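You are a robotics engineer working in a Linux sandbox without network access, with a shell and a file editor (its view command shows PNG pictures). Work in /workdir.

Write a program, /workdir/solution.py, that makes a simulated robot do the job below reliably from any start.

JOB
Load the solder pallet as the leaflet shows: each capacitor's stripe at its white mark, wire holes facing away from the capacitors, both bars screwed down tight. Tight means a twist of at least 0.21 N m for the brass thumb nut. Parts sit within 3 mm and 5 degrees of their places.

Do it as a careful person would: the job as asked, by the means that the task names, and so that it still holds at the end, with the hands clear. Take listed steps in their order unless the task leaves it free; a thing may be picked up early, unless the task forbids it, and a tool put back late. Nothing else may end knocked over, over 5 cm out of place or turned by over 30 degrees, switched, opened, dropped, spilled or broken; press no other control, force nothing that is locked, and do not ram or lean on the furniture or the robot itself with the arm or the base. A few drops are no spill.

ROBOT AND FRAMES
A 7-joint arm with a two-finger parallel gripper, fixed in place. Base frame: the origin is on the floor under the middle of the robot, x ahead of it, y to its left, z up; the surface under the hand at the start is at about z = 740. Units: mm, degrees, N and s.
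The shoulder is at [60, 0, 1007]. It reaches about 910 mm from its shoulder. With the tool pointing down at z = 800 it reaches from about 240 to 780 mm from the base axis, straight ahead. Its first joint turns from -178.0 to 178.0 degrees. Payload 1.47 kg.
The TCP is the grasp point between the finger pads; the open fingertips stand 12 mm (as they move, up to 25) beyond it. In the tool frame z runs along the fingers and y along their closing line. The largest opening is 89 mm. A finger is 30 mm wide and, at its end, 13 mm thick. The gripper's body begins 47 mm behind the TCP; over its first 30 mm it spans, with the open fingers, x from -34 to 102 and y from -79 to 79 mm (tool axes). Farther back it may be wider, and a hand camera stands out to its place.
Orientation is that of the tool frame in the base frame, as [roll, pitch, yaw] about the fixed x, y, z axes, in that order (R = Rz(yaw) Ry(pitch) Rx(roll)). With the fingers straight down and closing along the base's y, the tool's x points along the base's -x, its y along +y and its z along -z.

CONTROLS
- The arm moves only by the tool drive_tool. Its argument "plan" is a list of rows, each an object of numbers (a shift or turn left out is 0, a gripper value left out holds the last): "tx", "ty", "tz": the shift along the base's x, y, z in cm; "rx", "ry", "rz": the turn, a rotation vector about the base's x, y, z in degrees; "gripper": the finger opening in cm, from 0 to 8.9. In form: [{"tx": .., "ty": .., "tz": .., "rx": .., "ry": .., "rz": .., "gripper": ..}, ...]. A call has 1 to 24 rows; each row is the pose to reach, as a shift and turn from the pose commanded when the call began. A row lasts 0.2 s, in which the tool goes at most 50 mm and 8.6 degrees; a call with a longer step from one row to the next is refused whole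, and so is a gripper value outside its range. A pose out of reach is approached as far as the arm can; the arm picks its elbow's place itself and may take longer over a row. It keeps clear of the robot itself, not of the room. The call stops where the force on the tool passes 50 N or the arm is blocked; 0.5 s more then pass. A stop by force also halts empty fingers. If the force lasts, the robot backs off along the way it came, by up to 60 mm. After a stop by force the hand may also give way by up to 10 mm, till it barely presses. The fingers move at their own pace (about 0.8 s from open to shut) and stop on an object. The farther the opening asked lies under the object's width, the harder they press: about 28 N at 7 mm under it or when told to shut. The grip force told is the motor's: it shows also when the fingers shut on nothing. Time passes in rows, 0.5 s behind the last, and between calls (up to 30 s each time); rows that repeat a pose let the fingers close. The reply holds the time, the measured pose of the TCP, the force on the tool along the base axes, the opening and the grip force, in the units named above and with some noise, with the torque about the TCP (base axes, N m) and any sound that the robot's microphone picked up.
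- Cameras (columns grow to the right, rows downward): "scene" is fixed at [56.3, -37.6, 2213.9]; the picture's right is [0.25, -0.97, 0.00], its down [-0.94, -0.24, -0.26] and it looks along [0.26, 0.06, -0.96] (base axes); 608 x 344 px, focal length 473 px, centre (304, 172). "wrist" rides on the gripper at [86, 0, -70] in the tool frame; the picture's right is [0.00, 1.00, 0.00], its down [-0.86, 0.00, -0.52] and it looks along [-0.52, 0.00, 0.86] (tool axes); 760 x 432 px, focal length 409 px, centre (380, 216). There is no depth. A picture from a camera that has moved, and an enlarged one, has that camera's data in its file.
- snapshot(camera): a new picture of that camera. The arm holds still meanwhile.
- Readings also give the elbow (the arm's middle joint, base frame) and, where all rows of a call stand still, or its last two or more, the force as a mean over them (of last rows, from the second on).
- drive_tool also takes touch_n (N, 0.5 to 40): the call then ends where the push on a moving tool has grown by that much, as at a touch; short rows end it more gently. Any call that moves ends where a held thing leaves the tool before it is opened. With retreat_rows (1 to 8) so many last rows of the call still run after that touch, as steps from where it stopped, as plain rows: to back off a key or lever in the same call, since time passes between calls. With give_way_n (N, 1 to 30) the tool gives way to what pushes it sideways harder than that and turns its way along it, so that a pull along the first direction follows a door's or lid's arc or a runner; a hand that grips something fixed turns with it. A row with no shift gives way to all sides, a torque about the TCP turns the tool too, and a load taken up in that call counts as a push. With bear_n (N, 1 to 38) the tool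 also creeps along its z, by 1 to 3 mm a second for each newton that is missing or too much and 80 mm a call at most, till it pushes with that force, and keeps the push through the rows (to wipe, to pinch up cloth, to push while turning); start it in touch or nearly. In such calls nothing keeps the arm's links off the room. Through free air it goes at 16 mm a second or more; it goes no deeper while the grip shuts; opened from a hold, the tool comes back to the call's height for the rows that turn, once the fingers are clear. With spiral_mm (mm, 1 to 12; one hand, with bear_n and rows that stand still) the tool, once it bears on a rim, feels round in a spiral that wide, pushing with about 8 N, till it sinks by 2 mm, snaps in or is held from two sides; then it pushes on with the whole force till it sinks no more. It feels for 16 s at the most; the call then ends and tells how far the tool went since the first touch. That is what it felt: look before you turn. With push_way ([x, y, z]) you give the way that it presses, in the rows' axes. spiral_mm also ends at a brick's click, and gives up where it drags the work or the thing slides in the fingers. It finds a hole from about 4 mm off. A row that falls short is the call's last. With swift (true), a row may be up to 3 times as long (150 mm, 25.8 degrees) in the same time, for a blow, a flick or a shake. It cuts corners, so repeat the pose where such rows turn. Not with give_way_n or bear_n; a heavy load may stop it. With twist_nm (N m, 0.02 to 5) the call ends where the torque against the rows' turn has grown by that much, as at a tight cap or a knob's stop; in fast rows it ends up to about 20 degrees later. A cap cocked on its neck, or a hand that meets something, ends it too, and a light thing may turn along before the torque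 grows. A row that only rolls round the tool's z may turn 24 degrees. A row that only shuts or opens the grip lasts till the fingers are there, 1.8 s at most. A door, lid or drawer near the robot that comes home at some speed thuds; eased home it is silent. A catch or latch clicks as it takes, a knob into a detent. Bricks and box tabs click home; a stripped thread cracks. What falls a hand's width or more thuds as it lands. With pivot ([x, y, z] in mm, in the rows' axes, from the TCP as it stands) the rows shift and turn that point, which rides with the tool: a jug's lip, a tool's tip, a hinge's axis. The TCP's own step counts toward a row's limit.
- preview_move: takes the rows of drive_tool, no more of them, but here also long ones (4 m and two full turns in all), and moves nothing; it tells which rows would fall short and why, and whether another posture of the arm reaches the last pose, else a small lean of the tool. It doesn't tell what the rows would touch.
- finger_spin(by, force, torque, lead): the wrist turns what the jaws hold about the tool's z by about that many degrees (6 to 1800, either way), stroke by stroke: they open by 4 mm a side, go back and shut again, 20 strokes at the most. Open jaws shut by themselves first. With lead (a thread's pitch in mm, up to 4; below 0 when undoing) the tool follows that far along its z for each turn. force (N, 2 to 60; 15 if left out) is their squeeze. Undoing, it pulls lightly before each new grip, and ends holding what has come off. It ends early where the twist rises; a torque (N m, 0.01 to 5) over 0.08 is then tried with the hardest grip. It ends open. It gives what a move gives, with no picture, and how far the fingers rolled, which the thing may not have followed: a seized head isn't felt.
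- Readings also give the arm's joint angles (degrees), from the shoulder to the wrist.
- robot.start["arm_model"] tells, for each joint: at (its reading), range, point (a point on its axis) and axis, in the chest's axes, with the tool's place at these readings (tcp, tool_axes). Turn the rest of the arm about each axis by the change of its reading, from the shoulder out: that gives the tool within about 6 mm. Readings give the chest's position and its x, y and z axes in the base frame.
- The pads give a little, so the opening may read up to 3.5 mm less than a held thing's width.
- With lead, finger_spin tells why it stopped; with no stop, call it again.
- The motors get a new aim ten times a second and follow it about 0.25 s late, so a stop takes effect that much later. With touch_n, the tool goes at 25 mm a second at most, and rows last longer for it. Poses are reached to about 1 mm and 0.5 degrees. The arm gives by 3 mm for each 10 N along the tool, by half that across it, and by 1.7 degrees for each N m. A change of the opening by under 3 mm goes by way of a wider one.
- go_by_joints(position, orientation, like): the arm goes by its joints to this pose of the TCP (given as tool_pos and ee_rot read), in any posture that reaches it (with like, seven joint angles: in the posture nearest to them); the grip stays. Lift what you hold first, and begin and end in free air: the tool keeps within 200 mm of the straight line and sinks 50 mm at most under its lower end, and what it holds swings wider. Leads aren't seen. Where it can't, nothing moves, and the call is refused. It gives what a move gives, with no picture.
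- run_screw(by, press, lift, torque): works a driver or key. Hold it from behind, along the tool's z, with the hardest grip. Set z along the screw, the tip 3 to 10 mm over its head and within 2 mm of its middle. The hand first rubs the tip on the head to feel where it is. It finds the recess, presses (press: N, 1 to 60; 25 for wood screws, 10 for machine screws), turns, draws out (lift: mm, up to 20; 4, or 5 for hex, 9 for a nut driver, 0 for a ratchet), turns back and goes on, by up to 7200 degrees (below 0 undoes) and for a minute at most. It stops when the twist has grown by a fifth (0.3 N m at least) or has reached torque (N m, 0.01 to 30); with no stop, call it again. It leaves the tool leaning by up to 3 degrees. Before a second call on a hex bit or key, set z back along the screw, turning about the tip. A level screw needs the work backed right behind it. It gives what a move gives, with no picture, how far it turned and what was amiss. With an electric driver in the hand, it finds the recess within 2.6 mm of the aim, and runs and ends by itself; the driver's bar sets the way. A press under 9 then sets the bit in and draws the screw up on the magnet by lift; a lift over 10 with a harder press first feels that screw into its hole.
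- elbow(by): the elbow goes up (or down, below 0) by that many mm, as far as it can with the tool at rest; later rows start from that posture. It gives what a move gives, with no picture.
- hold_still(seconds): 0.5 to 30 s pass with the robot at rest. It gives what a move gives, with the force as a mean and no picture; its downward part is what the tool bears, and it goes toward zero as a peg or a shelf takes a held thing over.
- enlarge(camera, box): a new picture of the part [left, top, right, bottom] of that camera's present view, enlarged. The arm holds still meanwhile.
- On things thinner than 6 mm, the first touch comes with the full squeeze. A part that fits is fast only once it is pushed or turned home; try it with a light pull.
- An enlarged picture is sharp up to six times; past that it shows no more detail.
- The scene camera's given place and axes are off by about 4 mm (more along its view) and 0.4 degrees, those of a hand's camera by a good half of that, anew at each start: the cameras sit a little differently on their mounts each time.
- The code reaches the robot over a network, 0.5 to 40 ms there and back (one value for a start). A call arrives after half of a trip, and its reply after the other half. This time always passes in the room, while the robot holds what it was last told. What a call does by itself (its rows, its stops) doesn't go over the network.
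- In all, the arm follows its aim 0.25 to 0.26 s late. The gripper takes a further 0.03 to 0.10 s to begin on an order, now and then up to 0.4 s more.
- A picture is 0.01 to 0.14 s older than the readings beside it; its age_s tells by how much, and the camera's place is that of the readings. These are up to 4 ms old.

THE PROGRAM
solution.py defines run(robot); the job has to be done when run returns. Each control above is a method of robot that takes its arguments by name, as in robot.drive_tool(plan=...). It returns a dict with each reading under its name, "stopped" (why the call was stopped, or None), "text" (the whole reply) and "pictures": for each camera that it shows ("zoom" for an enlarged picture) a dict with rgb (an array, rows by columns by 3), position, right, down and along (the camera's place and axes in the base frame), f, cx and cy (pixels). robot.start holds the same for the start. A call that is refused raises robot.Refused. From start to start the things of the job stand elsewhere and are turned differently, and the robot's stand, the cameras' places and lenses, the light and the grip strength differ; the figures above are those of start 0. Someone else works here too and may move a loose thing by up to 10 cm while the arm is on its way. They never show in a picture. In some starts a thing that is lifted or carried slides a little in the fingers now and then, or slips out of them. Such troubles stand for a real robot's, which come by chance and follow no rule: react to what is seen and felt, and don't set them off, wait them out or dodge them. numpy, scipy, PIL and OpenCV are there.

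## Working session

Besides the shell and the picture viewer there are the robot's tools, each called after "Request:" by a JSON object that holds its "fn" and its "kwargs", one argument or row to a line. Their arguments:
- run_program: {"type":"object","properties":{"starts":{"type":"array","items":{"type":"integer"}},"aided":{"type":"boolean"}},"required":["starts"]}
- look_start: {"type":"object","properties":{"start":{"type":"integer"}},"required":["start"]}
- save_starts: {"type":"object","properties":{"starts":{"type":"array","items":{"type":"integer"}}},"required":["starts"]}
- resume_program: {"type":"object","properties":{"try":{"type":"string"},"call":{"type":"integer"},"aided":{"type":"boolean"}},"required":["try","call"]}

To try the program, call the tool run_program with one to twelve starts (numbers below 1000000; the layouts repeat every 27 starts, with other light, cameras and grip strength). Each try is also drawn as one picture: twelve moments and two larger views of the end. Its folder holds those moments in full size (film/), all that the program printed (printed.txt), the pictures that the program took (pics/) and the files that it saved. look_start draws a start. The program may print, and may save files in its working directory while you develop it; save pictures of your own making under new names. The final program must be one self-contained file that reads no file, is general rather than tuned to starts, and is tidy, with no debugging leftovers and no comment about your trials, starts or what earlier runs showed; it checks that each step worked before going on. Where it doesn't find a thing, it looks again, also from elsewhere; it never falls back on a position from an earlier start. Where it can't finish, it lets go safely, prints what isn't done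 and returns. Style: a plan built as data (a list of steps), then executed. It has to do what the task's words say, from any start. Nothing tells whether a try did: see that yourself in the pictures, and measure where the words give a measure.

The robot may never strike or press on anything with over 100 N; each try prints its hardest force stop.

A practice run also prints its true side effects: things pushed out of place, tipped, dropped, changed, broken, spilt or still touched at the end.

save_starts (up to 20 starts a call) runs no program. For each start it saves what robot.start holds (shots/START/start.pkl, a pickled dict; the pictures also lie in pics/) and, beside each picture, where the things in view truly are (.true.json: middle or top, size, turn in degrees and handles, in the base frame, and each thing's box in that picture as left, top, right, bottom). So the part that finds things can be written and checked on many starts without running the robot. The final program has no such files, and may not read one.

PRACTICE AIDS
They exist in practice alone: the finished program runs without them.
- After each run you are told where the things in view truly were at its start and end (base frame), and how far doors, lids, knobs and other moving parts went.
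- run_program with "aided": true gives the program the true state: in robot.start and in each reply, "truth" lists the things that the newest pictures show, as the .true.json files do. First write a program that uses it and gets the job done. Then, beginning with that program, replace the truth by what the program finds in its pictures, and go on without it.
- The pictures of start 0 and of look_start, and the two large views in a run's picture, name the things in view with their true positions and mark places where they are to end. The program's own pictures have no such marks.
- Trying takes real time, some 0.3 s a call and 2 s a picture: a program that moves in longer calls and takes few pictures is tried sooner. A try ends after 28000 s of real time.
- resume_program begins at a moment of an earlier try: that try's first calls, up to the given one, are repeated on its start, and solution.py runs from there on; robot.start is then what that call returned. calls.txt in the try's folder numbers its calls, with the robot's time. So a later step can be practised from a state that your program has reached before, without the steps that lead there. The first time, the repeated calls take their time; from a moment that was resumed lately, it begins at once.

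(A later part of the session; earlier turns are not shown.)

```bash
cd /workdir && cat src/25_scene.py src/32_eye.py
```

```text
# ---------------------------------------------------------------- what lies where

SURE, LIKELY, FAINT = 0.45, 0.27, 0.14  # of a score
CLEAR, FIRM = 0.75, 0.52  # of the edges' agreement
BORDER = 18.0  # the table round its mat
MAP_CORNER, MAP_SIZE = np.array([50, -850]), (1100, 1700)


class Thing:
    def __init__(self, kind, pose, score):
        self.kind, self.pose, self.score = kind, pose, score
        self.seated = self.studied = self.laid = False  # laid: set down on its side on purpose
        self.failures, self.tried = 0, []  # the tool poses from which it was to be taken

    @property
    def middle(self):
        return carry(self.pose, self.kind.shape.middle)


def paint_heights(heights, shape, pose, up_to=np.inf):
    """Raises a map of heights (1 mm cells) to the upper side of a thing, or of its lower solids."""
    for solid, planes in zip(shape.solids, shape.planes):
        if solid[:, 2].max() > up_to:
            continue
        cells = carry(pose, solid)[:, :2] - MAP_CORNER
        low, high = (np.clip(corner, 0, MAP_SIZE).astype(int) for corner in (cells.min(0), cells.max(0) + 2))
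        x, y = np.mgrid[low[0]:high[0], low[1]:high[1]] + MAP_CORNER[:, None, None]
        top, bottom = np.full(x.shape, 2000.0), np.zeros(x.shape)
        for a, b, c, d in planes @ inverse(pose):
            level = (0.4 - d - a * x - b * y) / (c if abs(c) > 1e-6 else 1e-6)
            top, bottom = (np.minimum(top, level), bottom) if c >= -1e-6 else (top, np.maximum(bottom, level))
        region = heights[low[0]:high[0], low[1]:high[1]]
        np.maximum(region, np.where(top >= bottom, top - 0.4, 0), out=region, casting="unsafe")


def heights_at(heights, points):
    cells = np.rint(np.asarray(points)[..., :2] - MAP_CORNER).astype(int).clip(0, np.array(MAP_SIZE) - 1)
    return heights[cells[..., 0], cells[..., 1]]


def resting(shape, rest, yaw, point):
    """The pose in which a thing lies in this way with its middle over a point of the floor."""
    pose = turn("z", yaw) @ rest
    return shift(*(point - [*carry(pose, shape.middle)[:2], carry(pose, shape.vertices)[:, 2].min()])) @ pose


def look_alikes(kind, pose):
    """A pose, and those in which the part would look nearly the same, on the same floor."""
    poses = [pose @ turned_about(np.eye(4), kind.shape.middle, turn_between(UPRIGHT, like)) for like in (UPRIGHT, *kind.likes)]
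    lowest = [carry(other, kind.shape.vertices)[:, 2].min() for other in poses]
    return [shift(z=lowest[0] - low) @ other for other, low in zip(poses, lowest)]


def is_over(shape, pose, point):
    """Whether a point is over a fixture that stands at this pose."""
    return (abs(carry(inverse(pose), point)[:2]) < shape.vertices.max(0)[:2]).all()


def best_of(found):
    return max(found, key=lambda item: item[0], default=(0.0, None))


def fit_nearby(shape, pose, picture, others):
    """Fits a board or the pallet round its known pose, and more widely if that is not clear: (agreement, pose)."""
    def fitted(start):
        seen = refine(shape, start, [picture], (1.5, 1.5, 0, 0, 0, 0.7), reach=1.8, others=others)
        return edge_agreement(shape, seen, [picture], others), seen

    fits = [fitted(pose)]
    if fits[0][0] < CLEAR:
        turns = [pose @ turn("z", angle) for angle in range(-3, 4)]
        fits += [fitted(fitted(start)[1]) for _, start in search(shape, turns, picture, 12, 0.8, others, keep=3)]
    return best_of(fits)


class Scene:
    """The fixtures and the parts as they were last seen."""

    def __init__(self):
        self.fixtures = {}
        self.things = []
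        self.mat = None  # the outline of as much of the table's mat as has been seen
        self.mirages = []  # kinds and places of what turned out to be nothing
        self.ground = np.full(MAP_SIZE, TABLE_Z, np.float32)

    def of_kind(self, kind):
        return [thing for thing in self.things if thing.kind is kind]

    def bodies(self, near=None, without=None):
        things = [thing for thing in self.things if thing is not without and (near is None or norm(thing.middle - near) < 190)]
        return [*self.fixtures.items(), *((thing.kind.shape, thing.pose) for thing in things)]

    def heights(self, without=None):
        heights = self.ground.copy()
        for shape, pose in self.bodies(without=without)[len(self.fixtures):]:
            paint_heights(heights, shape, pose)
        return heights

    def add_fixture(self, shape, pose):
        self.fixtures[shape] = pose
        self.ground[:] = TABLE_Z
        for body in self.fixtures.items():
            paint_heights(self.ground, *body)

    def shift_fixture(self, shape, pose):
        """Notes a new pose of the pallet or the tray, and takes along what is on it."""
        old = self.fixtures[shape]
        for thing in self.things:
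            if is_over(shape, old, thing.middle):
                thing.pose = pose @ inverse(old) @ thing.pose
        self.add_fixture(shape, pose)

    def extend_mat(self, pictures):
        """Adds what the pictures show of the mat to its outline."""
        points = [self.mat.points[self.mat.vertices] if self.mat else carry(self.fixtures[PALLET], PALLET.vertices)[:, :2]]
        for picture in pictures:
            like = cv2.morphologyEx(likeness(picture.rgb[::3, ::3], "mat", picture.grey), cv2.MORPH_OPEN, np.ones((7, 7)))
            points.append(picture.on_level(3 * np.argwhere(like > 0.5)[:, ::-1], TABLE_Z)[:, :2])
        self.mat = ConvexHull(np.vstack(points))

    def inland(self, points):
        """How far points lie inside the mat's outline."""
        return -(points[..., :2] @ self.mat.equations[:, :2].T + self.mat.equations[:, 2]).max(-1)

    def find_fixture(self, shape, pictures, yaws):
        """The best fit of a large thing anywhere in the pictures: (score, pose)."""
        others, found, fits = [body for body in self.fixtures.items() if body[0] is not shape], [], []
        for picture in pictures:
            for column in (0.25, 0.5, 0.75):
                middle = picture.on_level(np.array(picture.rgb.shape[1::-1]) * [column, 0.45], TABLE_Z)
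                poses = [shift(*middle) @ turn("z", yaw) for yaw in yaws]
                found += [(*item, picture) for item in search(shape, poses, picture, 150, 3.5, others)]
        for _, pose, picture in sorted(found, key=lambda item: -item[0])[:8]:
            for radius, grain in ((50, 3), (12, 1.5)):
                poses = [pose @ turn("z", step * grain / 2) for step in range(-3, 4)]
                pose = best_of([(-9, pose), *search(shape, poses, picture, radius, grain, others)])[1]
            pose = refine(shape, pose, pictures, reach=4, others=others)
            taken = np.vstack([SHOULDER, *(carry(other, body.spots) for body, other in others)]) * [1, 1, 0]
            if not shape.hides(carry(inverse(pose), taken), np.array([0, 0, 1e5])).any():
                fits.append((score_of(shape, pose, pictures, others), pose))
        return best_of(fits)

    def floors_near(self, point, radius):
        """The heights of the larger level surfaces round a point."""
        levels = np.rint(heights_at(self.ground, point + patch(0, 0, 2 * radius, 2 * radius, 0, 9, 9)))
        floors = [float(level) for level in np.unique(levels) if (levels == level).mean() > 0.15 and level < TABLE_Z + 14]
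        return [floor for floor in floors if not any(0 < other - floor < 3 for other in floors)] or [TABLE_Z]

    def fit(self, kind, rests, picture, pixel, radius, pictures, without=None):
        """The best fit of a part that shows near a pixel and lies in one of these ways: (score, pose)."""
        shape, fits = kind.shape, []
        point = picture.on_level(pixel, TABLE_Z + 20)
        others = self.bodies(point, without)
        step = 280 / np.linalg.norm(shape.vertices - shape.middle, axis=1).max()
        for floor in self.floors_near(point, 18):
            spot = picture.on_level(pixel, floor + 1.4 * shape.middle[2]) * [1, 1, 0] + floor * UP
            for rest in rests:
                period = kind.period if abs(rest[2, 2]) > 0.5 else 360
                poses = [resting(shape, rest, yaw, spot) for yaw in np.arange(0, period or 1, step)]
                for _, pose in search(shape, poses, picture, radius, 1.3, others, keep=3):
                    pose = refine(shape, pose, pictures, reach=2.5, others=others)
                    afloat = abs(np.median(heights_at(self.ground, carry(pose, shape.points))) - floor) > 3
                    in_view = max(np.mean(picture.shows(carry(pose, shape.spots), others)) for picture in pictures)
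                    fits.append((score_of(shape, pose, pictures, others) * (0.8 if afloat else 1) * min(1, in_view / 0.6), pose))
        return best_of(fits)

    def identify(self, kind, picture, pixel, radius, pictures, without=None):
        """Fits a part upright, and failing that lying or leaning."""
        best = self.fit(kind, kind.rests[:1], picture, pixel, radius, pictures, without)
        if best[0] < SURE:
            score, pose = self.fit(kind, kind.rests[1:], picture, pixel, radius, pictures, without)
            best = best_of([best, (0.85 * score, pose)])
        return best

    def blobs(self, kind, pictures):
        """Patches of a kind's colour that belong to nothing known, the plainest first: (picture, pixel)."""
        found = []
        for picture in pictures:
            size = np.array(picture.rgb.shape[1::-1])
            sigma = 0.6 * kind.blob * picture.scale(picture.on_level(size / 2, TABLE_Z + 20))
            like = likeness(picture.rgb, kind.colour, picture.grey) * picture.clear_of(self.bodies())
            cell = int(sigma / 4) + 1
            like = cv2.blur(like, (cell, cell))[::cell, ::cell]
            heat = cv2.GaussianBlur(like, (0, 0), sigma / cell) - 0.8 * cv2.GaussianBlur(like, (0, 0), 2.5 * sigma / cell)
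            for row, column in np.argwhere((heat >= cv2.dilate(heat, np.ones((11, 11)))) & (heat > 0.06)):
                pixel = np.array([column, row]) * cell
                point = picture.on_level(pixel, TABLE_Z + 20)
                if self.inland(point) > -BORDER - kind.blob and norm(point - SHOULDER) < 1000:
                    whole = picture.shows(point + circle(0, 0, kind.blob + 18, 0, 8)).mean()
                    found.append((heat[row, column] * whole ** 2, picture, pixel))
        return [item[1:] for item in sorted(found, key=lambda item: -item[0])]

    def add(self, thing):
        """Notes a part, unless a better known one fills that room already."""
        rivals = [other for other in self.things if norm(other.middle - thing.middle) < (40 if other.kind is thing.kind is BOARDS else 11)]
        if not any(other.seated or other.score >= thing.score for other in rivals):
            self.things = [other for other in self.things if other not in rivals] + [thing]

    def detect(self, kind, pictures, least=LIKELY, tries=8):
        """Adds the parts of a kind that the pictures show, till all are accounted for."""
        reach = 130 if kind is BARS else kind.blob + 4
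        for picture, pixel in self.blobs(kind, pictures):
            if tries == 0 or sum(thing.seated or thing.score >= SURE for thing in self.of_kind(kind)) >= kind.count:
                break
            point = picture.on_level(pixel, TABLE_Z + 20)
            mistaken = sum(other is kind and norm(place - point) < 20 for other, place in self.mirages) > 1
            known = kind is BOARDS and any(thing.score >= SURE and norm(thing.middle - point) < 65 for thing in self.of_kind(kind))
            if picture.clear_of(self.bodies())[pixel[1], pixel[0]] and not mistaken and not known:
                showing = [other for other in pictures if other is picture or other.shows(point[None])[0]]
                score, pose = self.identify(kind, picture, pixel, reach, showing)
                log("  blob", kind.name, point[:2].round(), score, brief(pose) if pose is not None else "")  # debug
                if score >= least and self.inland(carry(pose, kind.shape.middle)) > -BORDER:
                    self.add(Thing(kind, pose, score))
                tries -= score < SURE
        for thing in sorted(self.of_kind(kind), key=lambda thing: -thing.score - thing.seated)[kind.count:]:
            self.things.remove(thing)

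    def update(self, pictures):
        """Forgets the loose parts that are no longer where they were, and looks for all that are missing."""
        self.extend_mat(pictures)
        for thing in [thing for thing in self.things if not thing.seated]:
            shape, others = thing.kind.shape, self.bodies(thing.middle, thing)
            showing = [picture for picture in pictures if picture.shows(carry(thing.pose, shape.spots), others).mean() > 0.8]
            if showing:
                pose = refine(shape, thing.pose, showing, others=others)
                if score_of(shape, pose, showing, others) < max(0.7 * LIKELY, 0.5 * thing.score):
                    log("  gone", thing.kind.name, brief(thing.pose))  # debug
                    self.things.remove(thing)
        for kind in KINDS:
            if len(self.of_kind(kind)) < kind.count:
                self.detect(kind, pictures)

    def follow(self, shape, pictures):
        """Finds the pallet or the tray anew if it has been shifted."""
        old = self.fixtures[shape]
        loads = [thing for thing in self.things if is_over(shape, old, thing.middle)]

        def loads_at(pose):
            return [(thing.kind.shape, pose @ inverse(old) @ thing.pose) for thing in loads]

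        def fitted(pose, reach):
            pose = refine(shape, pose, showing, reach=reach, others=loads_at(pose))
            return edge_agreement(shape, pose, showing, loads_at(pose)), pose

        showing = [picture for picture in pictures if len(picture.edges_of(shape, old, loads_at(old))[0]) > 200]
        if not showing:
            return
        edges, pose = fitted(old, 2)
        log("  follow", shape is PALLET, edges, (pose - old)[:2, 3], turn_between(old, pose)[2])  # debug
        if edges < CLEAR:
            turns = [old @ turn("z", angle) for angle in np.arange(-15, 15.1, 1.5)]
            starts = [start for picture, radius in product(showing, (15, 110))
                      for _, start in search(shape, turns, picture, radius, 2, keep=2)]
            edges, pose = best_of([(edges, pose), *(fitted(fitted(start, 4)[1], 2) for start in starts)])
            log("  FOLLOW", edges, pose is not None and ((pose - old)[:2, 3], turn_between(old, pose)[2]))  # debug
        if edges >= FIRM and abs(carry(pose, shape.vertices) - carry(old, shape.vertices)).max() > 1.5:
            self.shift_fixture(shape, pose)

    def confirm(self, thing, pictures):
        """Fits a part closely round its known pose, and round each that looks like it: (score, pose), the best first."""
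        shape, others = thing.kind.shape, self.bodies(thing.middle, thing)

        def fitted(start):
            pose = refine(shape, refine(shape, start, pictures, others=others), pictures, reach=1.0, others=others)
            return score_of(shape, pose, pictures, others), pose

        def fit_round(pose):
            turns = [turned_about(pose, thing.middle, angle * UP) for angle in ((0, -4, 4, -9, 9) if thing.kind.period else (0,))]
            return best_of(map(fitted, [pose, *(found for _, found in search(shape, turns, pictures[0], 7, 0.7, others))]))

        return sorted(map(fit_round, look_alikes(thing.kind, thing.pose)), key=lambda item: -item[0])

    def fit_leaning(self, thing, pictures, fits):
        """Adds fits of a part that lies in any way at all: on what is under it, then round the best middle so far."""
        shape, heights, picture = thing.kind.shape, self.heights(thing), pictures[-1]
        others = self.bodies(thing.middle, thing)

        def laid(pose):
            for _ in range(3):
                points, middle = carry(pose, shape.points), carry(pose, shape.middle)
                level = middle[2] + (heights_at(heights, points) - points[:, 2]).clip(None, 15).max()
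                pose = shift(*picture.on_level(picture.project(middle), level) - middle) @ pose
            return pose

        def fitted(pose):
            for reach in (5, 2.5, 1.2):
                pose = refine(shape, pose, pictures, FREE, reach=reach, others=others)
            return score_of(shape, pose, pictures, others), pose

        turns = [turn("z", yaw) @ turn("x", lean) @ turn("z", roll) @ shift(*-shape.middle)
                 for lean in (range(10, 180, 20) if shape.points.max() < 50 else (4, 10, 20))
                 for yaw in np.linspace(0, 360, int(4 + 16 * np.sin(np.radians(lean))), endpoint=False)
                 for roll in np.arange(0, thing.kind.period or 1, 22.5)]
        starts = [laid(shift(*thing.middle) @ pose) for pose in turns]
        fits += [fitted(laid(pose)) for _, pose in search(shape, starts, picture, 18, 1.5, others, keep=10)]
        if best_of(fits)[0] < 0.6:
            starts = shift(*carry(best_of(fits)[1], shape.middle)) @ np.array(turns)
            votes = np.sum([[score for score, _ in slide(shape, starts, view, 3, 1.2, others)] for view in pictures], 0)
            fits += map(fitted, starts[np.argsort(-votes)[:14]])

    def study(self, thing, pictures):
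        """Tries every way in which a part may lie, on pictures from several sides: (score, pose)."""
        kind, pixel, others = thing.kind, pictures[-1].project(thing.middle), self.bodies(thing.middle, thing)
        best = best_of([*self.confirm(thing, pictures), self.fit(kind, kind.rests, pictures[-1], pixel, 18, pictures, thing)])
        free = refine(kind.shape, best[1], pictures, FREE, reach=3, others=others)
        fits = [(score_of(kind.shape, free, pictures, others), free)]
        if best[0] < 0.6:
            self.fit_leaning(thing, pictures, fits)
        for pose in look_alikes(kind, best_of(fits)[1])[1:]:
            pose = refine(kind.shape, pose, pictures, FREE, others=others)
            fits.append((score_of(kind.shape, pose, pictures, others), pose))
        score, pose = best_of(fits)
        log("  study", kind.name, best[0], brief(best[1]), "free", score, brief(pose))  # debug
        thing.studied = True
        return best_of([best, (score - 0.05, pose)])


class Eye:
    """The wrist camera, with what is known of its mount and of the light."""

    def __init__(self, arm):
        self.arm, self.offset, self.mount = arm, np.zeros(3), np.eye(4)
        self.finder = Picture(arm.robot.start["pictures"]["wrist"], arm.tool, arm.gap)
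        self.on_tool, self.grey = inverse(arm.tool) @ self.finder.told, self.finder.grey

    def corrected(self, picture):
        camera = shift(*-self.offset) @ picture.told
        picture.camera, picture.tool, picture.grey = camera @ self.mount, camera @ inverse(self.on_tool), self.grey
        return picture

    def align(self, pictures):
        """Finds the steady offset between the places told for the camera and those read for the tool."""
        terms = np.vstack([np.hstack([picture.reading[:3, :3], np.eye(3)]) for picture in pictures])
        gaps = np.concatenate([picture.told[:3, 3] - picture.reading[:3, 3] for picture in pictures])
        self.on_tool[:3, 3], self.offset = np.linalg.lstsq(terms, gaps, rcond=None)[0].reshape(2, 3)
        turns = [picture.reading[:3, :3].T @ picture.told[:3, :3] for picture in pictures]
        self.on_tool[:3, :3] = Rotation.from_matrix(turns).mean().as_matrix()

    def look(self):
        data = self.arm.call("snapshot", camera="wrist")["pictures"]["wrist"]
        return self.corrected(Picture(data, self.arm.tool, self.arm.gap))

    def look_closely(self, points, margin):
        """An enlarged picture of the points, with margin mm round them."""
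        self.finder.camera = self.arm.tool @ self.on_tool @ self.mount
        size, pixels = np.array(self.finder.rgb.shape[1::-1]), self.finder.project(points)
        half = np.ptp(pixels, axis=0) / 2 + margin * self.finder.scale(points).mean()
        half = size * np.clip((half / size).max(), 1 / 8, 1 / 2)
        if half[0] > 0.45 * size[0]:
            return self.look()
        middle = np.clip((pixels.min(0) + pixels.max(0)) / 2, half, size - half)
        box = [*map(float, middle - half), *map(float, middle + half)]
        data = self.arm.call("enlarge", camera="wrist", box=box)["pictures"]["zoom"]
        return self.corrected(Picture(data, self.arm.tool, self.arm.gap))

    def pose_to_see(self, point, distance, heading, straight_down=False, lean=0):
        """Where the tool has to be for a point to lie in the middle of the picture; lean swings it outward."""
        along = self.on_tool[:3, 2]
        tool = tool_pose((0, 0, 0), heading, lean * np.cross(outward(point), UP))
        tool = tool @ turn("y", straight_down * np.degrees(np.arctan2(-along[0], along[2])))
        return shift(*point - carry(tool, self.on_tool[:3, 3] + distance * along)) @ tool

    def viewpoints(self, point, distance):
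        """Tool poses in reach from which a point is seen from all round, the easiest first."""
        tools = np.array([self.pose_to_see(point, distance, bearing(outward(point)) + side, *slant)
                          for side in range(-150, 180, 30)
                          for slant in ((False, 0), (True, 0), (False, -20), (False, 15), (False, 30), (False, 42))])
        costs = strain(tools) + [(180 - lean_of(tool)) / 15 + norm(turn_between(self.arm.tool, tool)) / 90 for tool in tools]
        return [tools[i] for i in np.argsort(costs) if np.isfinite(costs[i])]
```

```bash
cd /workdir && cat src/42_scout.py src/44_hand.py
```

```text
# ---------------------------------------------------------------- finding things

PLAIN_STRIPE = 0.2  # of its contrast
LOOKOUTS = [SHOULDER + carry(turn("z", angle), (radius, 0, 0))
            for radius, angles in ((300, (-75, -25, 25, 75)), (620, (-60, -30, 0, 30, 60))) for angle in angles]


class Scout(Pilot):
    """Finds and measures things with the wrist camera."""

    def find_pallet(self):
        for x, y, heading in ((440, 0, 0), (480, 150, 90), (480, -150, -90), (480, -400, -90), (600, 0, 0), (480, 400, 90)):
            picture = self.view((x, y, TABLE_Z), 480, heading, True)
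            picture.grey = np.percentile(picture.rgb.mean(2), 35) * np.array([1.07, 1.02, 0.91])
            for yaws in (range(-99, -80, 3), range(0, 360, 4)):
                _, pose = self.scene.find_fixture(PALLET, [picture], yaws)
                if pose is not None:
                    spots, colours = picture.spots_of(PALLET, pose)
                    grey = picture.colours_at(picture.project(spots[colours == "grey"]))
                    picture.grey = np.median(grey, 0) if len(grey) else picture.grey
                    log("pallet", brief(pose), score_of(PALLET, pose, [picture]), picture.grey)  # debug
                    if score_of(PALLET, pose, [picture]) > SURE:
                        self.eye.grey = picture.grey
                        self.scene.add_fixture(PALLET, pose)
                        return
        raise Trouble("the pallet is nowhere to be seen")

    def overview(self):
        """Pictures from straight above, along the whole width of the workplace."""
        pallet, side = self.scene.fixtures[PALLET], np.sign(self.arm.tool[1, 3]) or 1
        return [self.view(pallet[:3, 3] + [50, side * y, 0], 420, side * heading, True)
                for y, heading in ((420, 90), (210, 90), (0, 90), (0, -90), (-210, -90), (-420, -90))]

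    def calibrate_eye(self, pictures):
        """Measures the camera's mount on the pallet, from these pictures and four close ones."""
        pallet = self.scene.fixtures[PALLET]
        pockets = sorted((carry(pallet, (x, y, PLATE)) for x, y in POCKETS), key=lambda point: bearing(point - pallet[:3, 3]),
                         reverse=bool(self.arm.tool[1, 3] > pallet[1, 3]))
        pictures = pictures + [self.view(point, 225, bearing(point - pallet[:3, 3])) for point in pockets]
        self.eye.align(pictures)
        showing = [picture for picture in map(self.eye.corrected, pictures) if len(picture.edges_of(PALLET, pallet)[0]) > 250]
        mount, pallet, misses = calibrate(PALLET, pallet, showing)
        log("mount", self.eye.offset, mount[:3, 3], turn_between(np.eye(4), mount), brief(pallet), np.array(misses))  # debug
        if np.median(misses) > 1:
            raise Trouble("the pictures of the pallet disagree")
        self.eye.mount = mount
        self.scene.add_fixture(PALLET, pallet)

    def find_furniture(self, pictures):
        for shape, yaws in product((TRAY, LEAFLET), (range(-102, -77, 6), range(0, 360, 6))):
            if shape not in self.scene.fixtures:
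                score, pose = self.scene.find_fixture(shape, pictures, yaws)
                log("fixture", shape is TRAY, score, brief(pose) if pose is not None else "")  # debug
                if score > 0.35:
                    self.scene.add_fixture(shape, pose)

    def survey(self):
        """Finds the tray, the leaflet and the parts."""
        pictures = self.overview()
        self.calibrate_eye(pictures)
        pictures, pallet = [self.eye.corrected(picture) for picture in pictures], self.scene.fixtures[PALLET][:3, 3]
        self.find_furniture(pictures)
        if len(self.scene.fixtures) < 3:
            pictures += [self.view(pallet + [170, y, 0], 480, 0, True) for y in (150, -150)]
            self.find_furniture(pictures)
        self.scene.update(pictures)
        log("FOUND", [(kind.name, [round(thing.score, 2) for thing in self.scene.of_kind(kind)]) for kind in KINDS])  # debug
        for kind in KINDS:
            self.seek(kind, kind.count * (kind is not SPARE_RELAYS), pallet + [250, 0, 0])

    def look_around(self, point):
        """Brings the scene up to date round a point, from two sides; gives the pictures."""
        point = at_radius(np.array([*point[:2], TABLE_Z]), np.clip(radius_of(point), 300, 660))
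        pictures = []
        for sign in (-1, 1):
            tools = [self.eye.pose_to_see(point, 330, bearing(outward(point)) + sign * side, True) for side in (60, 90, 120, 30)]
            pictures.append(self.look_from(min(tools, key=strain)))
        for shape in (PALLET, TRAY):
            if shape in self.scene.fixtures:
                self.scene.follow(shape, pictures)
        self.scene.update(pictures)
        return pictures

    def seek(self, kind, count, near):
        """Looks further and further from a point, till so many parts of a kind are accounted for."""
        for point in [near, *sorted(LOOKOUTS, key=lambda point: norm((point - near)[:2]))]:
            if len(self.scene.of_kind(kind)) >= count:
                return
            log("  seek", kind.name, count, point)  # debug
            with suppress(Trouble):
                pictures = self.look_around(point)
                if len(self.scene.of_kind(kind)) < count:
                    self.scene.detect(kind, pictures, FAINT)
            for thing in self.scene.of_kind(kind):
                if thing.score < LIKELY and not thing.studied:
                    with suppress(Trouble):
                        self.hover_over(thing)
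                        self.examine(thing)

    def hover_over(self, thing, *tools):
        """Goes to where a part can be seen well: to one of the tool poses, if that is in reach."""
        for tool in (*tools, *self.eye.viewpoints(thing.middle, 190)):
            if in_reach(tool, 5):
                self.travel(tool, 60, keep_clear=True)
                return
        raise Trouble(f"the {thing.kind.name} is out of reach")

    def examine(self, thing):
        """Measures a part under the hand; if it is not as expected, from more sides."""
        kind, shape, scene = thing.kind, thing.kind.shape, self.scene
        pictures = [self.eye.look_closely(carry(thing.pose, shape.vertices), 14)]
        (score, pose), *rivals = scene.confirm(thing, pictures)
        others = scene.bodies(thing.middle, thing)
        free = refine(shape, pose, pictures, (2, 2, 2, 5, 5, 3), reach=1.5, others=others)
        gain = score_of(shape, free, pictures, others) - score
        log("  examine", kind.name, score, brief(pose), "free", gain, brief(free), "rival", best_of(rivals)[0])  # debug
        askew = gain > 0.05 and (norm(turn_between(pose, free)) > 3 or abs(free[2, 3] - pose[2, 3]) > 2.5)
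        doubtful = score < SURE or askew or best_of(rivals)[0] > 0.92 * score or (lean_of(pose) > 3 and not thing.studied)
        if doubtful and (colour_agreement(shape, pose, pictures, others) > 0.15 or edge_agreement(shape, pose, pictures, others) > FIRM):
            pictures = self.from_three_sides(thing, pictures)
            score, pose = scene.study(thing, pictures)
        if score < (FAINT if edge_agreement(shape, pose, pictures, others) > 0.68 else LIKELY):
            scene.things.remove(thing)
            scene.mirages.append((kind, thing.middle))
            raise Trouble(f"the {kind.name} is not where it was seen")
        if kind is CAPACITORS and lean_of(pose) < 3:
            if stripe_in(pictures[0], pose)[0] < PLAIN_STRIPE:
                pictures = self.from_three_sides(thing, pictures)
            contrast, pose = best_of(stripe_in(picture, pose) for picture in pictures)
            log("  stripe", contrast, brief(pose))  # debug
            if contrast < PLAIN_STRIPE / 2:
                raise Trouble("the capacitor's stripe is not to be seen")
        elif not kind.period and lean_of(pose) >= 3:
            pose = pose @ turn("z", bearing(pose[2, :2]) - 90)
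        thing.pose, thing.score = pose, score

    def from_three_sides(self, thing, pictures):
        """Adds close pictures of a part from other sides to these."""
        for tool in self.eye.viewpoints(thing.middle, 190):
            sight = unit((tool @ self.eye.on_tool)[:3, 3] - thing.middle)
            if len(pictures) < 3 and all(sight @ unit(picture.eye - thing.middle) < 0.8 for picture in pictures):
                self.travel(tool, 89, keep_clear=True)
                pictures = pictures + [self.eye.look_closely(carry(thing.pose, thing.kind.shape.vertices), 28)]
        return pictures


# ---------------------------------------------------------------- taking and leaving

HOVER = 60.0  # this far behind a grasp, the part lies in the middle of the picture
GLARE = 0.7  # a held part is known for what it is, so its colours count for little


def way_out(tool):
    """The steepest way up between the pads."""
    return unit(UP - tool[:3, 1] * tool[2, 1])


def fit_in_hand(shape, pose, picture):
    """The best fit of a held part that may have slid down, or else turned, between the pads: (score, pose)."""
    closing, out = picture.tool[:3, 1], way_out(picture.tool)
    axes, pivot = np.stack([np.cross(closing, out), closing, out], 1), carry(picture.tool, (0, 0, 15))

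    def fitted(start, spread, reach):
        found = refine(shape, start, [picture], spread, axes, reach)
        return score_of(shape, found, [picture], glare=GLARE) - 0.004 * norm(turn_between(pose, found)), found

    best = best_of(fitted(shift(*-depth * out) @ pose, (0.4, 0.2, 3, 0, 1, 0), 1.5) for depth in np.arange(0, 13, 2))
    if best[0] < 0.7:
        starts = [shift(*axes @ (aside, 0, -depth)) @ turned_about(pose, pivot, angle * closing)
                  for aside, depth, angle in (*product((-5, 0, 5), (0, 4, 8), (-20, -8, 0, 8, 20)), *product((0,), range(12, 31, 3), (0,)))]
        score, found = best_of(fitted(start, (3, 0.2, 3, 0, 8, 0), 3) for start in starts)
        best = best_of([best, (score - 0.03, found)])
    return best


class Hand(Scout):
    """Takes parts, keeps track of them between the fingers and sets them down."""

    def best_move(self, thing, seats):
        """The best move for a part that the arm can follow."""
        refused = []
        for move in moves_for(self.scene, thing, seats, self.arm.tool):
            tools = [thing.pose @ move.grasp.entry, move.goal @ move.grasp.tool]
            if any(norm(turn_between(tool, other)) < 6 and norm(tool - other) < 15 for tool in tools for other in refused + thing.tried):
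                continue
            log("  move", move.cost, move.grasp.width, brief(tools[0]), "->", brief(tools[1]))  # debug
            beyond = [tool for tool in tools if not is_plain(tool) and not self.arm.reaches(shift(z=40) @ tool, tool)]
            refused += beyond
            if not beyond:
                return move
            if len(refused) > 30:
                break
        thing.tried = []
        raise Trouble(f"there is no way to take the {thing.kind.name}")

    def approach(self, thing, seats):
        """Measures a part from behind the grasp that it seems to call for."""
        tools = []
        with suppress(Trouble):
            tools.append(thing.pose @ self.best_move(thing, seats).grasp.entry @ shift(z=-HOVER))
        self.hover_over(thing, *tools)
        self.examine(thing)

    def take(self, thing, grasp):
        """Shuts the fingers on a part, and sees how it stands between them."""
        arm, shape, tool = self.arm, thing.kind.shape, thing.pose @ grasp.entry
        out = way_out(tool)
        above = (carry(thing.pose, shape.vertices) @ out).max() - (carry(tool, hand_points(grasp.width, 0)) @ out).min() + 4
        self.travel(shift(*out * above) @ tool, grasp.width + SPARE_OPENING)
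        arm.settle(shift(*out * above) @ tool, 0.7)
        arm.feel(-out * above, 6, 4)
        thing.tried.append(tool)
        if (arm.tool[:3, 3] - tool[:3, 3]) @ out > 2.5:
            raise Trouble(f"something is in the fingers' way at the {thing.kind.name}")
        arm.set_gap(grasp.width - 8)
        if abs(arm.gap - grasp.width) > 3:
            arm.set_gap(grasp.width + SPARE_OPENING)
            raise Trouble(f"the fingers did not shut on the {thing.kind.name}")
        pose = inverse(arm.tool) @ tool @ inverse(grasp.tool)
        pose[1, 3] -= carry(pose @ grasp.tool, (0, 0, 15))[1]
        if lean_of(arm.tool @ pose) < 3:
            picture = self.eye.look_closely(carry(thing.pose, shape.vertices), 6)
            others = self.scene.bodies(thing.middle, thing)
            spread = (1, 1, 0, 0, 0, 1.5 if thing.kind.period else 0)
            seen = refine(shape, arm.tool @ pose, [picture], spread, reach=1.5, others=others)
            log("  in hand", score_of(shape, seen, [picture], others), (inverse(picture.tool) @ seen - pose)[:3, 3], turn_between(arm.tool @ pose, seen))  # debug
            pose = inverse(picture.tool) @ seen
        return Hold(thing, pose, grasp.width)

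    def pick_up(self, thing, grasp):
        self.hold = self.take(thing, grasp)
        self.arm.move(shift(z=8) @ self.arm.tool, rest=1, step=8)

    def holds(self):
        return self.hold is not None and abs(self.arm.gap - self.hold.width) < 4

    def check_hold(self, goal):
        """Sees whether the part has moved between the pads, and whether it can still be brought to its goal."""
        thing, pose, width = self.hold
        if not self.holds():
            raise Trouble(f"the {thing.kind.name} has slipped out")
        shape = thing.kind.shape
        picture = self.eye.look_closely(carry(self.arm.tool @ pose, shape.vertices), 12)
        thing.pose = picture.tool @ pose
        before = score_of(shape, thing.pose, [picture], glare=GLARE)
        score, seen = fit_in_hand(shape, thing.pose, picture)
        pixels = picture.project(carry(seen, shape.vertices)) - picture.project(carry(thing.pose, shape.vertices))
        moved = abs(pixels).max() / picture.scale(thing.middle)
        log("  hold", before, score, moved, (inverse(picture.tool) @ seen - pose)[:3, 3], turn_between(thing.pose, seen) @ picture.tool[:3, :3], "was", pose[:3].ravel())  # debug
        if moved > 0.6 and score > before + 0.08:
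            log("  SLID")  # debug
            thing.pose, self.hold = seen, Hold(thing, inverse(picture.tool) @ seen, width)
            if np.isinf(Room(self.scene.heights(without=thing)).costs([goal @ inverse(self.hold.pose)], [width])[0]):
                raise Trouble(f"the {thing.kind.name} has turned too far in the fingers")

    def let_go(self):
        """Opens the fingers and draws back to where the part can be seen."""
        thing, pose, width = self.hold
        thing.pose, thing.studied, thing.tried, self.hold = self.arm.tool @ pose, False, [], None
        self.arm.set_gap(width + SPARE_OPENING)
        self.arm.move(shift(*way_out(self.arm.tool) * HOVER) @ self.arm.tool, step=20)

    def set_down(self, goal, slack=10):
        """Lowers the held part onto the table till it touches, at most slack mm early."""
        arm, thing = self.arm, self.hold.thing
        self.travel(shift(z=45) @ goal @ inverse(self.hold.pose))
        self.check_hold(goal)
        tool = goal @ inverse(self.hold.pose)
        arm.move(shift(z=45) @ tool, rest=1)
        if not arm.feel(-33 * UP, 4, 4):
            arm.feel(-20 * UP, 4)
        if arm.tool[2, 3] > tool[2, 3] + slack:
            raise Trouble(f"the spot for the {thing.kind.name} is not free")
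        self.let_go()
        rest, yaw = (goal, 0) if lean_of(goal) > 60 else (UPRIGHT, bearing(goal[:3, 0]))
        thing.pose = resting(thing.kind.shape, rest, yaw, thing.middle * [1, 1, 0] + TABLE_Z * UP)
        thing.laid = abs(goal[2, 2]) < 0.5

    def resting_places(self):
        """Poses on the table for the held part: as upright as can be, else just as it hangs in the hand."""
        thing, pose, width = self.hold
        kind, room = thing.kind, Room(self.scene.heights(without=thing))
        for rests in ([UPRIGHT], tipping_into(kind, [UPRIGHT]), kind.rests[1:]):
            yield from (move.goal for move in moves_to_table(self.scene, room, kind, rests, [Grasp(inverse(pose), None, width, 0)]))
        for spot, _ in free_spots(self.scene, room, kind):
            tool = tool_pose(spot, bearing(outward(spot)))
            yield shift(z=TABLE_Z - carry(tool, self.outline(None))[:, 2].min()) @ tool @ pose

    def put_aside(self):
        """Leaves the held part on a free spot."""
        tried = []
        while self.holds():
            goal = next((goal for goal in self.resting_places() if all(norm(goal - other) > 40 for other in tried)), None)
            if goal is None:
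                raise Trouble(f"there is no free spot for the {self.hold.thing.kind.name}")
            tried.append(goal)
            with suppress(Trouble):
                self.set_down(goal, 10 if len(tried) == 1 else 45)

    def recover(self, point):
        """After a mishap near a point: frees the hand, finds what it has lost and looks at how things stand."""
        self.put_aside()
        if self.hold:
            thing, self.hold, here = self.hold.thing, None, self.arm.tool[:3, 3]
            count, back = len(self.scene.of_kind(thing.kind)), (thing.middle - here) * [1, 1, 0]
            self.scene.things.remove(thing)
            self.seek(thing.kind, count, here + min(norm(back), 90) * unit(back))
        else:
            self.look_around(point)

    def withdraw(self):
        self.put_aside()
        self.hold = None
        self.travel(tool_pose((600, 0, TABLE_Z + 300), 0), 89)
```

```bash
cd /workdir && cat src/46_work.py src/50_plan.py src/05_debug.py build.py
```

```text
# ---------------------------------------------------------------- putting parts in their places

NUT_WIDTH, THREAD_START, THREAD_PITCH = 27.4, 6.6, 1.0
TIGHTENING_NM, PROOF_NM = 0.3, 0.25
PLAY_MM, PLAY_DEGREES = 2.2, 3.2  # how far off a part may be seen to sit
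MOST_MOVES = 30  # for one place


class Place:
    """Where a part belongs: at an offset on the board in another place, or on the pallet; rim is its depth."""

    def __init__(self, name, kind, carrier, offset, rim):
        self.name, self.kind, self.carrier, self.offset, self.rim = name, kind, carrier, offset, rim
        self.thing = None


class Work(Hand):
    """The steps of the job."""

    def carrier_of(self, place):
        """The shape and pose of what the place is on."""
        return (BOARDS.shape, place.carrier.thing.pose) if place.carrier else (PALLET, self.scene.fixtures[PALLET])

    def seats_of(self, place):
        """The poses in which a part is right in its place."""
        seat = self.carrier_of(place)[1] @ shift(*place.offset)
        return [seat @ turn("z", angle) for angle in range(0, 360, 30 if place.kind is NUTS else place.kind.period or 360)]

    def nearest_seat(self, place, pose):
        return min(self.seats_of(place), key=lambda seat: norm(turn_between(seat, pose)))

    def sight_carrier(self, place):
        """Measures the board or pallet anew from here, so that the camera's errors cancel."""
        shape, pose = self.carrier_of(place)
        others = [body for body in self.scene.bodies(self.arm.tool[:3, 3]) if body[1] is not pose and body[0] is not PALLET]
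        picture = self.eye.look()
        edges, seen = fit_nearby(shape, pose, picture, others)
        log("  carrier", edges, (seen - pose)[:2, 3], turn_between(pose, seen)[2])  # debug
        if edges < FIRM:
            self.scene.follow(PALLET, [picture])
        elif place.carrier:
            place.carrier.thing.pose = seen
        else:
            self.scene.shift_fixture(PALLET, seen)

    def press_home(self, place, seat, with_spiral):
        """Lowers the held part from above its seat, feeling for the bottom; gives how high it stays."""
        arm, over_rim = self.arm, shift(z=place.rim + 1.5) @ seat @ inverse(self.hold.pose)

        def height():
            return (arm.tool @ self.hold.pose)[2, 3] - seat[2, 3]

        arm.move(shift(z=10) @ over_rim, rest=1)
        if not arm.feel(over_rim[:3, 3] - arm.tool[:3, 3], 6, 4):
            arm.settle(over_rim)
            arm.feel(-(height() + 4) * UP, 5, 1.0)
        for force in (8, 12):
            if 0.7 < height() < place.rim - 0.8:
                arm.feel(-(height() + 5) * UP, force, 1.0)
        if with_spiral and abs(height() - place.rim) < 2:
            arm.drive([arm.tool] * 3, bear_n=9, spiral_mm=3)
        return height()

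    def insert(self, place, seat):
        """Brings the held part into its place, and lets go of it there."""
        thing = self.hold.thing
        self.travel(shift(z=place.rim + 14) @ seat @ inverse(self.hold.pose))
        for attempt in range(6):
            self.check_hold(seat)
            self.sight_carrier(place)
            seat = self.nearest_seat(place, seat)
            if lean_of(seat @ inverse(self.hold.pose)) < 168:
                raise Trouble(f"the {thing.kind.name} has turned in the fingers")
            height = self.press_home(place, seat, with_spiral=attempt >= 2)
            log("  insert", attempt, "height", height, (self.arm.tool @ self.hold.pose - seat)[:2, 3], turn_between(seat, self.arm.tool @ self.hold.pose))  # debug
            if height < (2.8 if place.kind is NUTS else 1.5) and self.holds():  # the thread holds a nut that has sunk
                self.let_go()
                thing.pose = seat
                return
            self.arm.move(shift(z=place.rim + 12 - height) @ self.arm.tool)
        raise Trouble(f"the {thing.kind.name} does not go into its place")

    def misfit(self, thing, place):
        """How far a part is from its place, as a share of what may pass."""
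        seat = self.nearest_seat(place, thing.pose)
        miss, twist = thing.pose[:3, 3] - seat[:3, 3], turn_between(seat, thing.pose) * [1, 1, place.kind is not NUTS]
        log("  sits", place.name, miss, twist)  # debug
        return max(norm(miss) / PLAY_MM, norm(twist) / PLAY_DEGREES)

    def sits_in(self, thing, place):
        """Whether the part under the hand is in its place; if it seems a little off, the place is measured anew."""
        misfit = self.misfit(thing, place)
        if 1 < misfit < 5:
            self.sight_carrier(place)
            misfit = self.misfit(thing, place)
        return misfit <= 1

    def choose(self, kind):
        """The loose part of a kind to try next: first any that lies on the pallet, then the nearest plain one."""
        pallet = self.scene.fixtures[PALLET]
        self.seek(kind, sum(thing.seated for thing in self.scene.of_kind(kind)) + 1, pallet[:3, 3])
        loose = [thing for thing in self.scene.of_kind(kind) if not thing.seated]
        return min(loose, default=None, key=lambda thing: (
            3 * thing.failures - 10 * is_over(PALLET, pallet, thing.middle) + (lean_of(thing.pose) > 3)
            - min(thing.score, SURE) + norm(thing.middle - pallet[:3, 3]) / 2000))

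    def advance(self, thing, place):
        """Makes one move towards having a part in its place; tells whether it is seen to be there."""
        self.approach(thing, self.seats_of(place))
        if self.sits_in(thing, place):
            return True
        seats = self.seats_of(place)
        move = self.best_move(thing, seats)
        self.pick_up(thing, move.grasp)
        if not any(move.goal is seat for seat in seats):
            self.set_down(move.goal)
            return False
        self.insert(place, move.goal)
        self.examine(thing)
        return self.sits_in(thing, place)

    def fill(self, place):
        """Sees to it that a part is right in its place, whatever comes between."""
        thing, upset = place.thing, None
        if thing:
            thing.seated = False
        for _ in range(MOST_MOVES):
            try:
                if upset is not None:
                    self.recover(upset)
                    thing = upset = None
                thing = thing or self.choose(place.kind)
                if thing is None:
                    break
                if self.advance(thing, place):
                    thing.seated, place.thing = True, thing
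                    return
            except Trouble as trouble:
                log("TROUBLE", trouble)  # debug
                upset = thing.middle if thing else self.arm.tool[:3, 3]
                if thing:
                    thing.failures += 1
        raise Trouble(f"no {place.kind.name} could be put on {place.name}")

    def inspect(self, places):
        for place in places:
            self.fill(place)

    def spin_nut(self, angle, force):
        """Turns the nut between the fingers by so much, or till it turns hard; tells whether it came tight."""
        while angle > 20:
            reply = self.arm.call("finger_spin", by=min(angle, 1080), force=force, torque=TIGHTENING_NM, lead=THREAD_PITCH)
            if reply["stopped"]:
                return "torque asked for" in reply["stopped"]
            angle -= max(reply.get("fingers rolled", 0), 180)
        return False

    def withstands_stroke(self, tool):
        """Turns the nut slowly from a tool pose, with the hardest grip; tells whether it withstood the proof twist."""
        arm = self.arm
        arm.move(tool)
        arm.set_gap(0)
        stopped = arm.drive([arm.tool @ turn("z", angle) for angle in range(2, 49, 2)], twist_nm=PROOF_NM)
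        arm.set_gap(NUT_WIDTH + SPARE_OPENING)
        return "torque" in (stopped or "")

    def turn_nut(self, thing, height):
        """Turns a nut down its stud by a height, or till it is tight; tells whether it came tight."""
        position = thing.pose[:3, 3] + (7 + fingertip(NUT_WIDTH)) * UP
        tool = tool_pose(position, bearing(outward(position)))
        self.take(thing, Grasp(inverse(thing.pose) @ tool, inverse(thing.pose) @ tool, NUT_WIDTH, 0))
        tight = self.spin_nut(360 * height / THREAD_PITCH, 15)
        if not tight:  # weak fingers slip on a nut that is down before they feel the rise
            tight = sum(self.withstands_stroke(shift(z=-height) @ tool) for _ in range(4)) >= 2
            self.spin_nut(120, 60)
        self.arm.move(shift(z=HOVER) @ self.arm.tool, step=20)
        return tight

    def height_on_stud(self, place):
        """How far the nut under the hand stands above its bar."""
        thing, shape = place.thing, NUTS.shape
        picture = self.eye.look_closely(carry(thing.pose, shape.vertices), 14)
        others, lowest = self.scene.bodies(thing.middle, thing), shift(z=-THREAD_START) @ self.seats_of(place)[0]
        poses = [refine(shape, shift(z=z) @ lowest, [picture], (0.3, 0.3, 3, 0, 0, 0), reach=1.5, others=others) for z in range(0, 8, 2)]
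        edges, pose = best_of((edge_agreement(shape, pose, [picture], others), pose) for pose in poses)
        log("  nut", edges, (pose - lowest)[:3, 3])  # debug
        if edges < FIRM:
            raise Trouble("the thumb nut is not to be seen on its stud")
        thing.pose = pose
        return pose[2, 3] - lowest[2, 3]

    def tighten(self, place):
        """Turns a thumb nut down till it is tight, and sees that it stands on its bar."""
        height = THREAD_START
        for _ in range(6):
            try:
                tight = self.turn_nut(place.thing, max(height, 0.8))
                self.sight_carrier(place)
                height = self.height_on_stud(place)
                if tight and height < 2:
                    return
            except Trouble as trouble:
                log("TROUBLE", trouble)  # debug
                self.look_around(place.thing.middle)
        raise Trouble("the thumb nut does not come tight on its bar")


# ---------------------------------------------------------------- the plan

Step = namedtuple("Step", "words action arguments")


def make_plan():
    """The steps in the leaflet's order."""
    names = ("far left", "far right", "near left", "near right")
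    boards = [Place(f"the {name} pocket", BOARDS, None, (x, y, PLATE), 3.7) for name, (x, y) in zip(names, POCKETS)]
    fittings = (([BLUE_RELAYS, BLUE_RELAYS, BLACK_RELAYS, BLACK_RELAYS], RELAY_SEAT, 6.9),
                ([CAPACITORS] * 4, CAPACITOR_SEAT, 6.6),
                ([TERMINALS] * 4, TERMINAL_SEAT, 6.0))
    parts = [Place(f"the {name} board", kind, board, (*seat, BOARD), rim)
             for kinds, seat, rim in fittings for name, kind, board in zip(names, kinds, boards)]
    rows, nut_level = list(zip(("left", "right"), POST_ROWS)), POST + BAR + THREAD_START
    bars = [Place(f"the {side} posts", BARS, None, (x, 0, POST), STUD - POST) for side, x in rows]
    nuts = [Place(f"the {side} stud", NUTS, None, (x, 0, nut_level), STUD - nut_level) for side, x in rows]

    def filling(place):
        return Step(f"put a {place.kind.name} on {place.name}", Work.fill, (place,))

    def tightening(place):
        return Step(f"screw down the nut on {place.name}", Work.tighten, (place,))

    return [Step("find the pallet", Work.find_pallet, ()),
            Step("find the parts", Work.survey, ()),
            *map(filling, boards + parts),
            Step("check the parts on the boards", Work.inspect, (parts,)),
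            *map(filling, bars),
            *(step(nut) for nut in nuts for step in (filling, tightening)),
            Step("check the parts beside the bars", Work.inspect, (parts[4:],)),
            Step("take the hand away", Work.withdraw, ())]


def run(robot):
    work, steps = Work(robot), make_plan()
    try:
        while steps:
            log("STEP", steps[0].words, "cpu", _time.process_time())  # debug
            steps[0].action(work, *steps[0].arguments)
            steps.pop(0)
    except Exception as reason:
        import traceback; log("FAILED", traceback.format_exc())  # debug
        print(f"Stopped: {reason}.")
        print("Not done: " + "; ".join(step.words for step in steps) + ".")
        try:
            work.withdraw()
        except Trouble as trouble:
            print(f"The hand is not clear: {trouble}.")


import time as _time, pickle as _pickle  # debug
_log = open("log.txt", "w") if __name__ != "__offline__" else None  # debug
def log(*words):  # debug
    text = " ".join(np.array2string(np.round(w, 2), suppress_small=True, max_line_width=200) if isinstance(w, np.ndarray) else f"{w:.2f}" if isinstance(w, float) else str(w) for w in words)  # debug
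    print(text, file=_log, flush=True)  # debug
def brief(pose):  # debug
    return "(%.1f %.1f %.1f | %.1f lean %.1f)" % (*pose[:3, 3], bearing(pose[:3, 0]), min(lean_of(pose), 180 - lean_of(pose)) if abs(lean_of(pose) - 90) > 25 and pose[2, 2] < 0 else lean_of(pose))  # debug
_calls = [0]  # debug
def debug_call(arm, control, arguments, reply):  # debug
    _calls[0] += 1  # debug
    extra = {k: v for k, v in arguments.items() if k not in ("plan", "box", "camera")}  # debug
    text = reply.get("text", "")  # debug
    sound = [line for line in text.splitlines() if "sound" in line or "hear" in line]  # debug
    log("   #%d" % _calls[0], reply.get("clock"), control, len(arguments.get("plan", [])), extra or "", brief(arm.tool), "gap", arm.gap, "F", reply.get("force"), "q", np.round(reply.get("joint angles", [0])).astype(int), reply.get("stopped") or "", sound or "", text.replace("\n", "; ") if control in ("finger_spin", "go_by_joints", "preview_move") or "spiral_mm" in arguments else "")  # debug
import glob,sys,re
final='final' in sys.argv
extra=[a for a in sys.argv[1:] if a.endswith('.py')]
fs=sorted(glob.glob('src/*.py'))
s=''.join(open(f).read() for f in fs if not(final and 'debug' in f))+''.join('\n\n'+open(f).read() for f in extra)
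if final: s=''.join(l for l in s.splitlines(True) if not l.rstrip().endswith('# debug'))
open('solution.py','w').write(s); compile(s,'solution.py','exec'); print(len(s.splitlines()),'lines')
```

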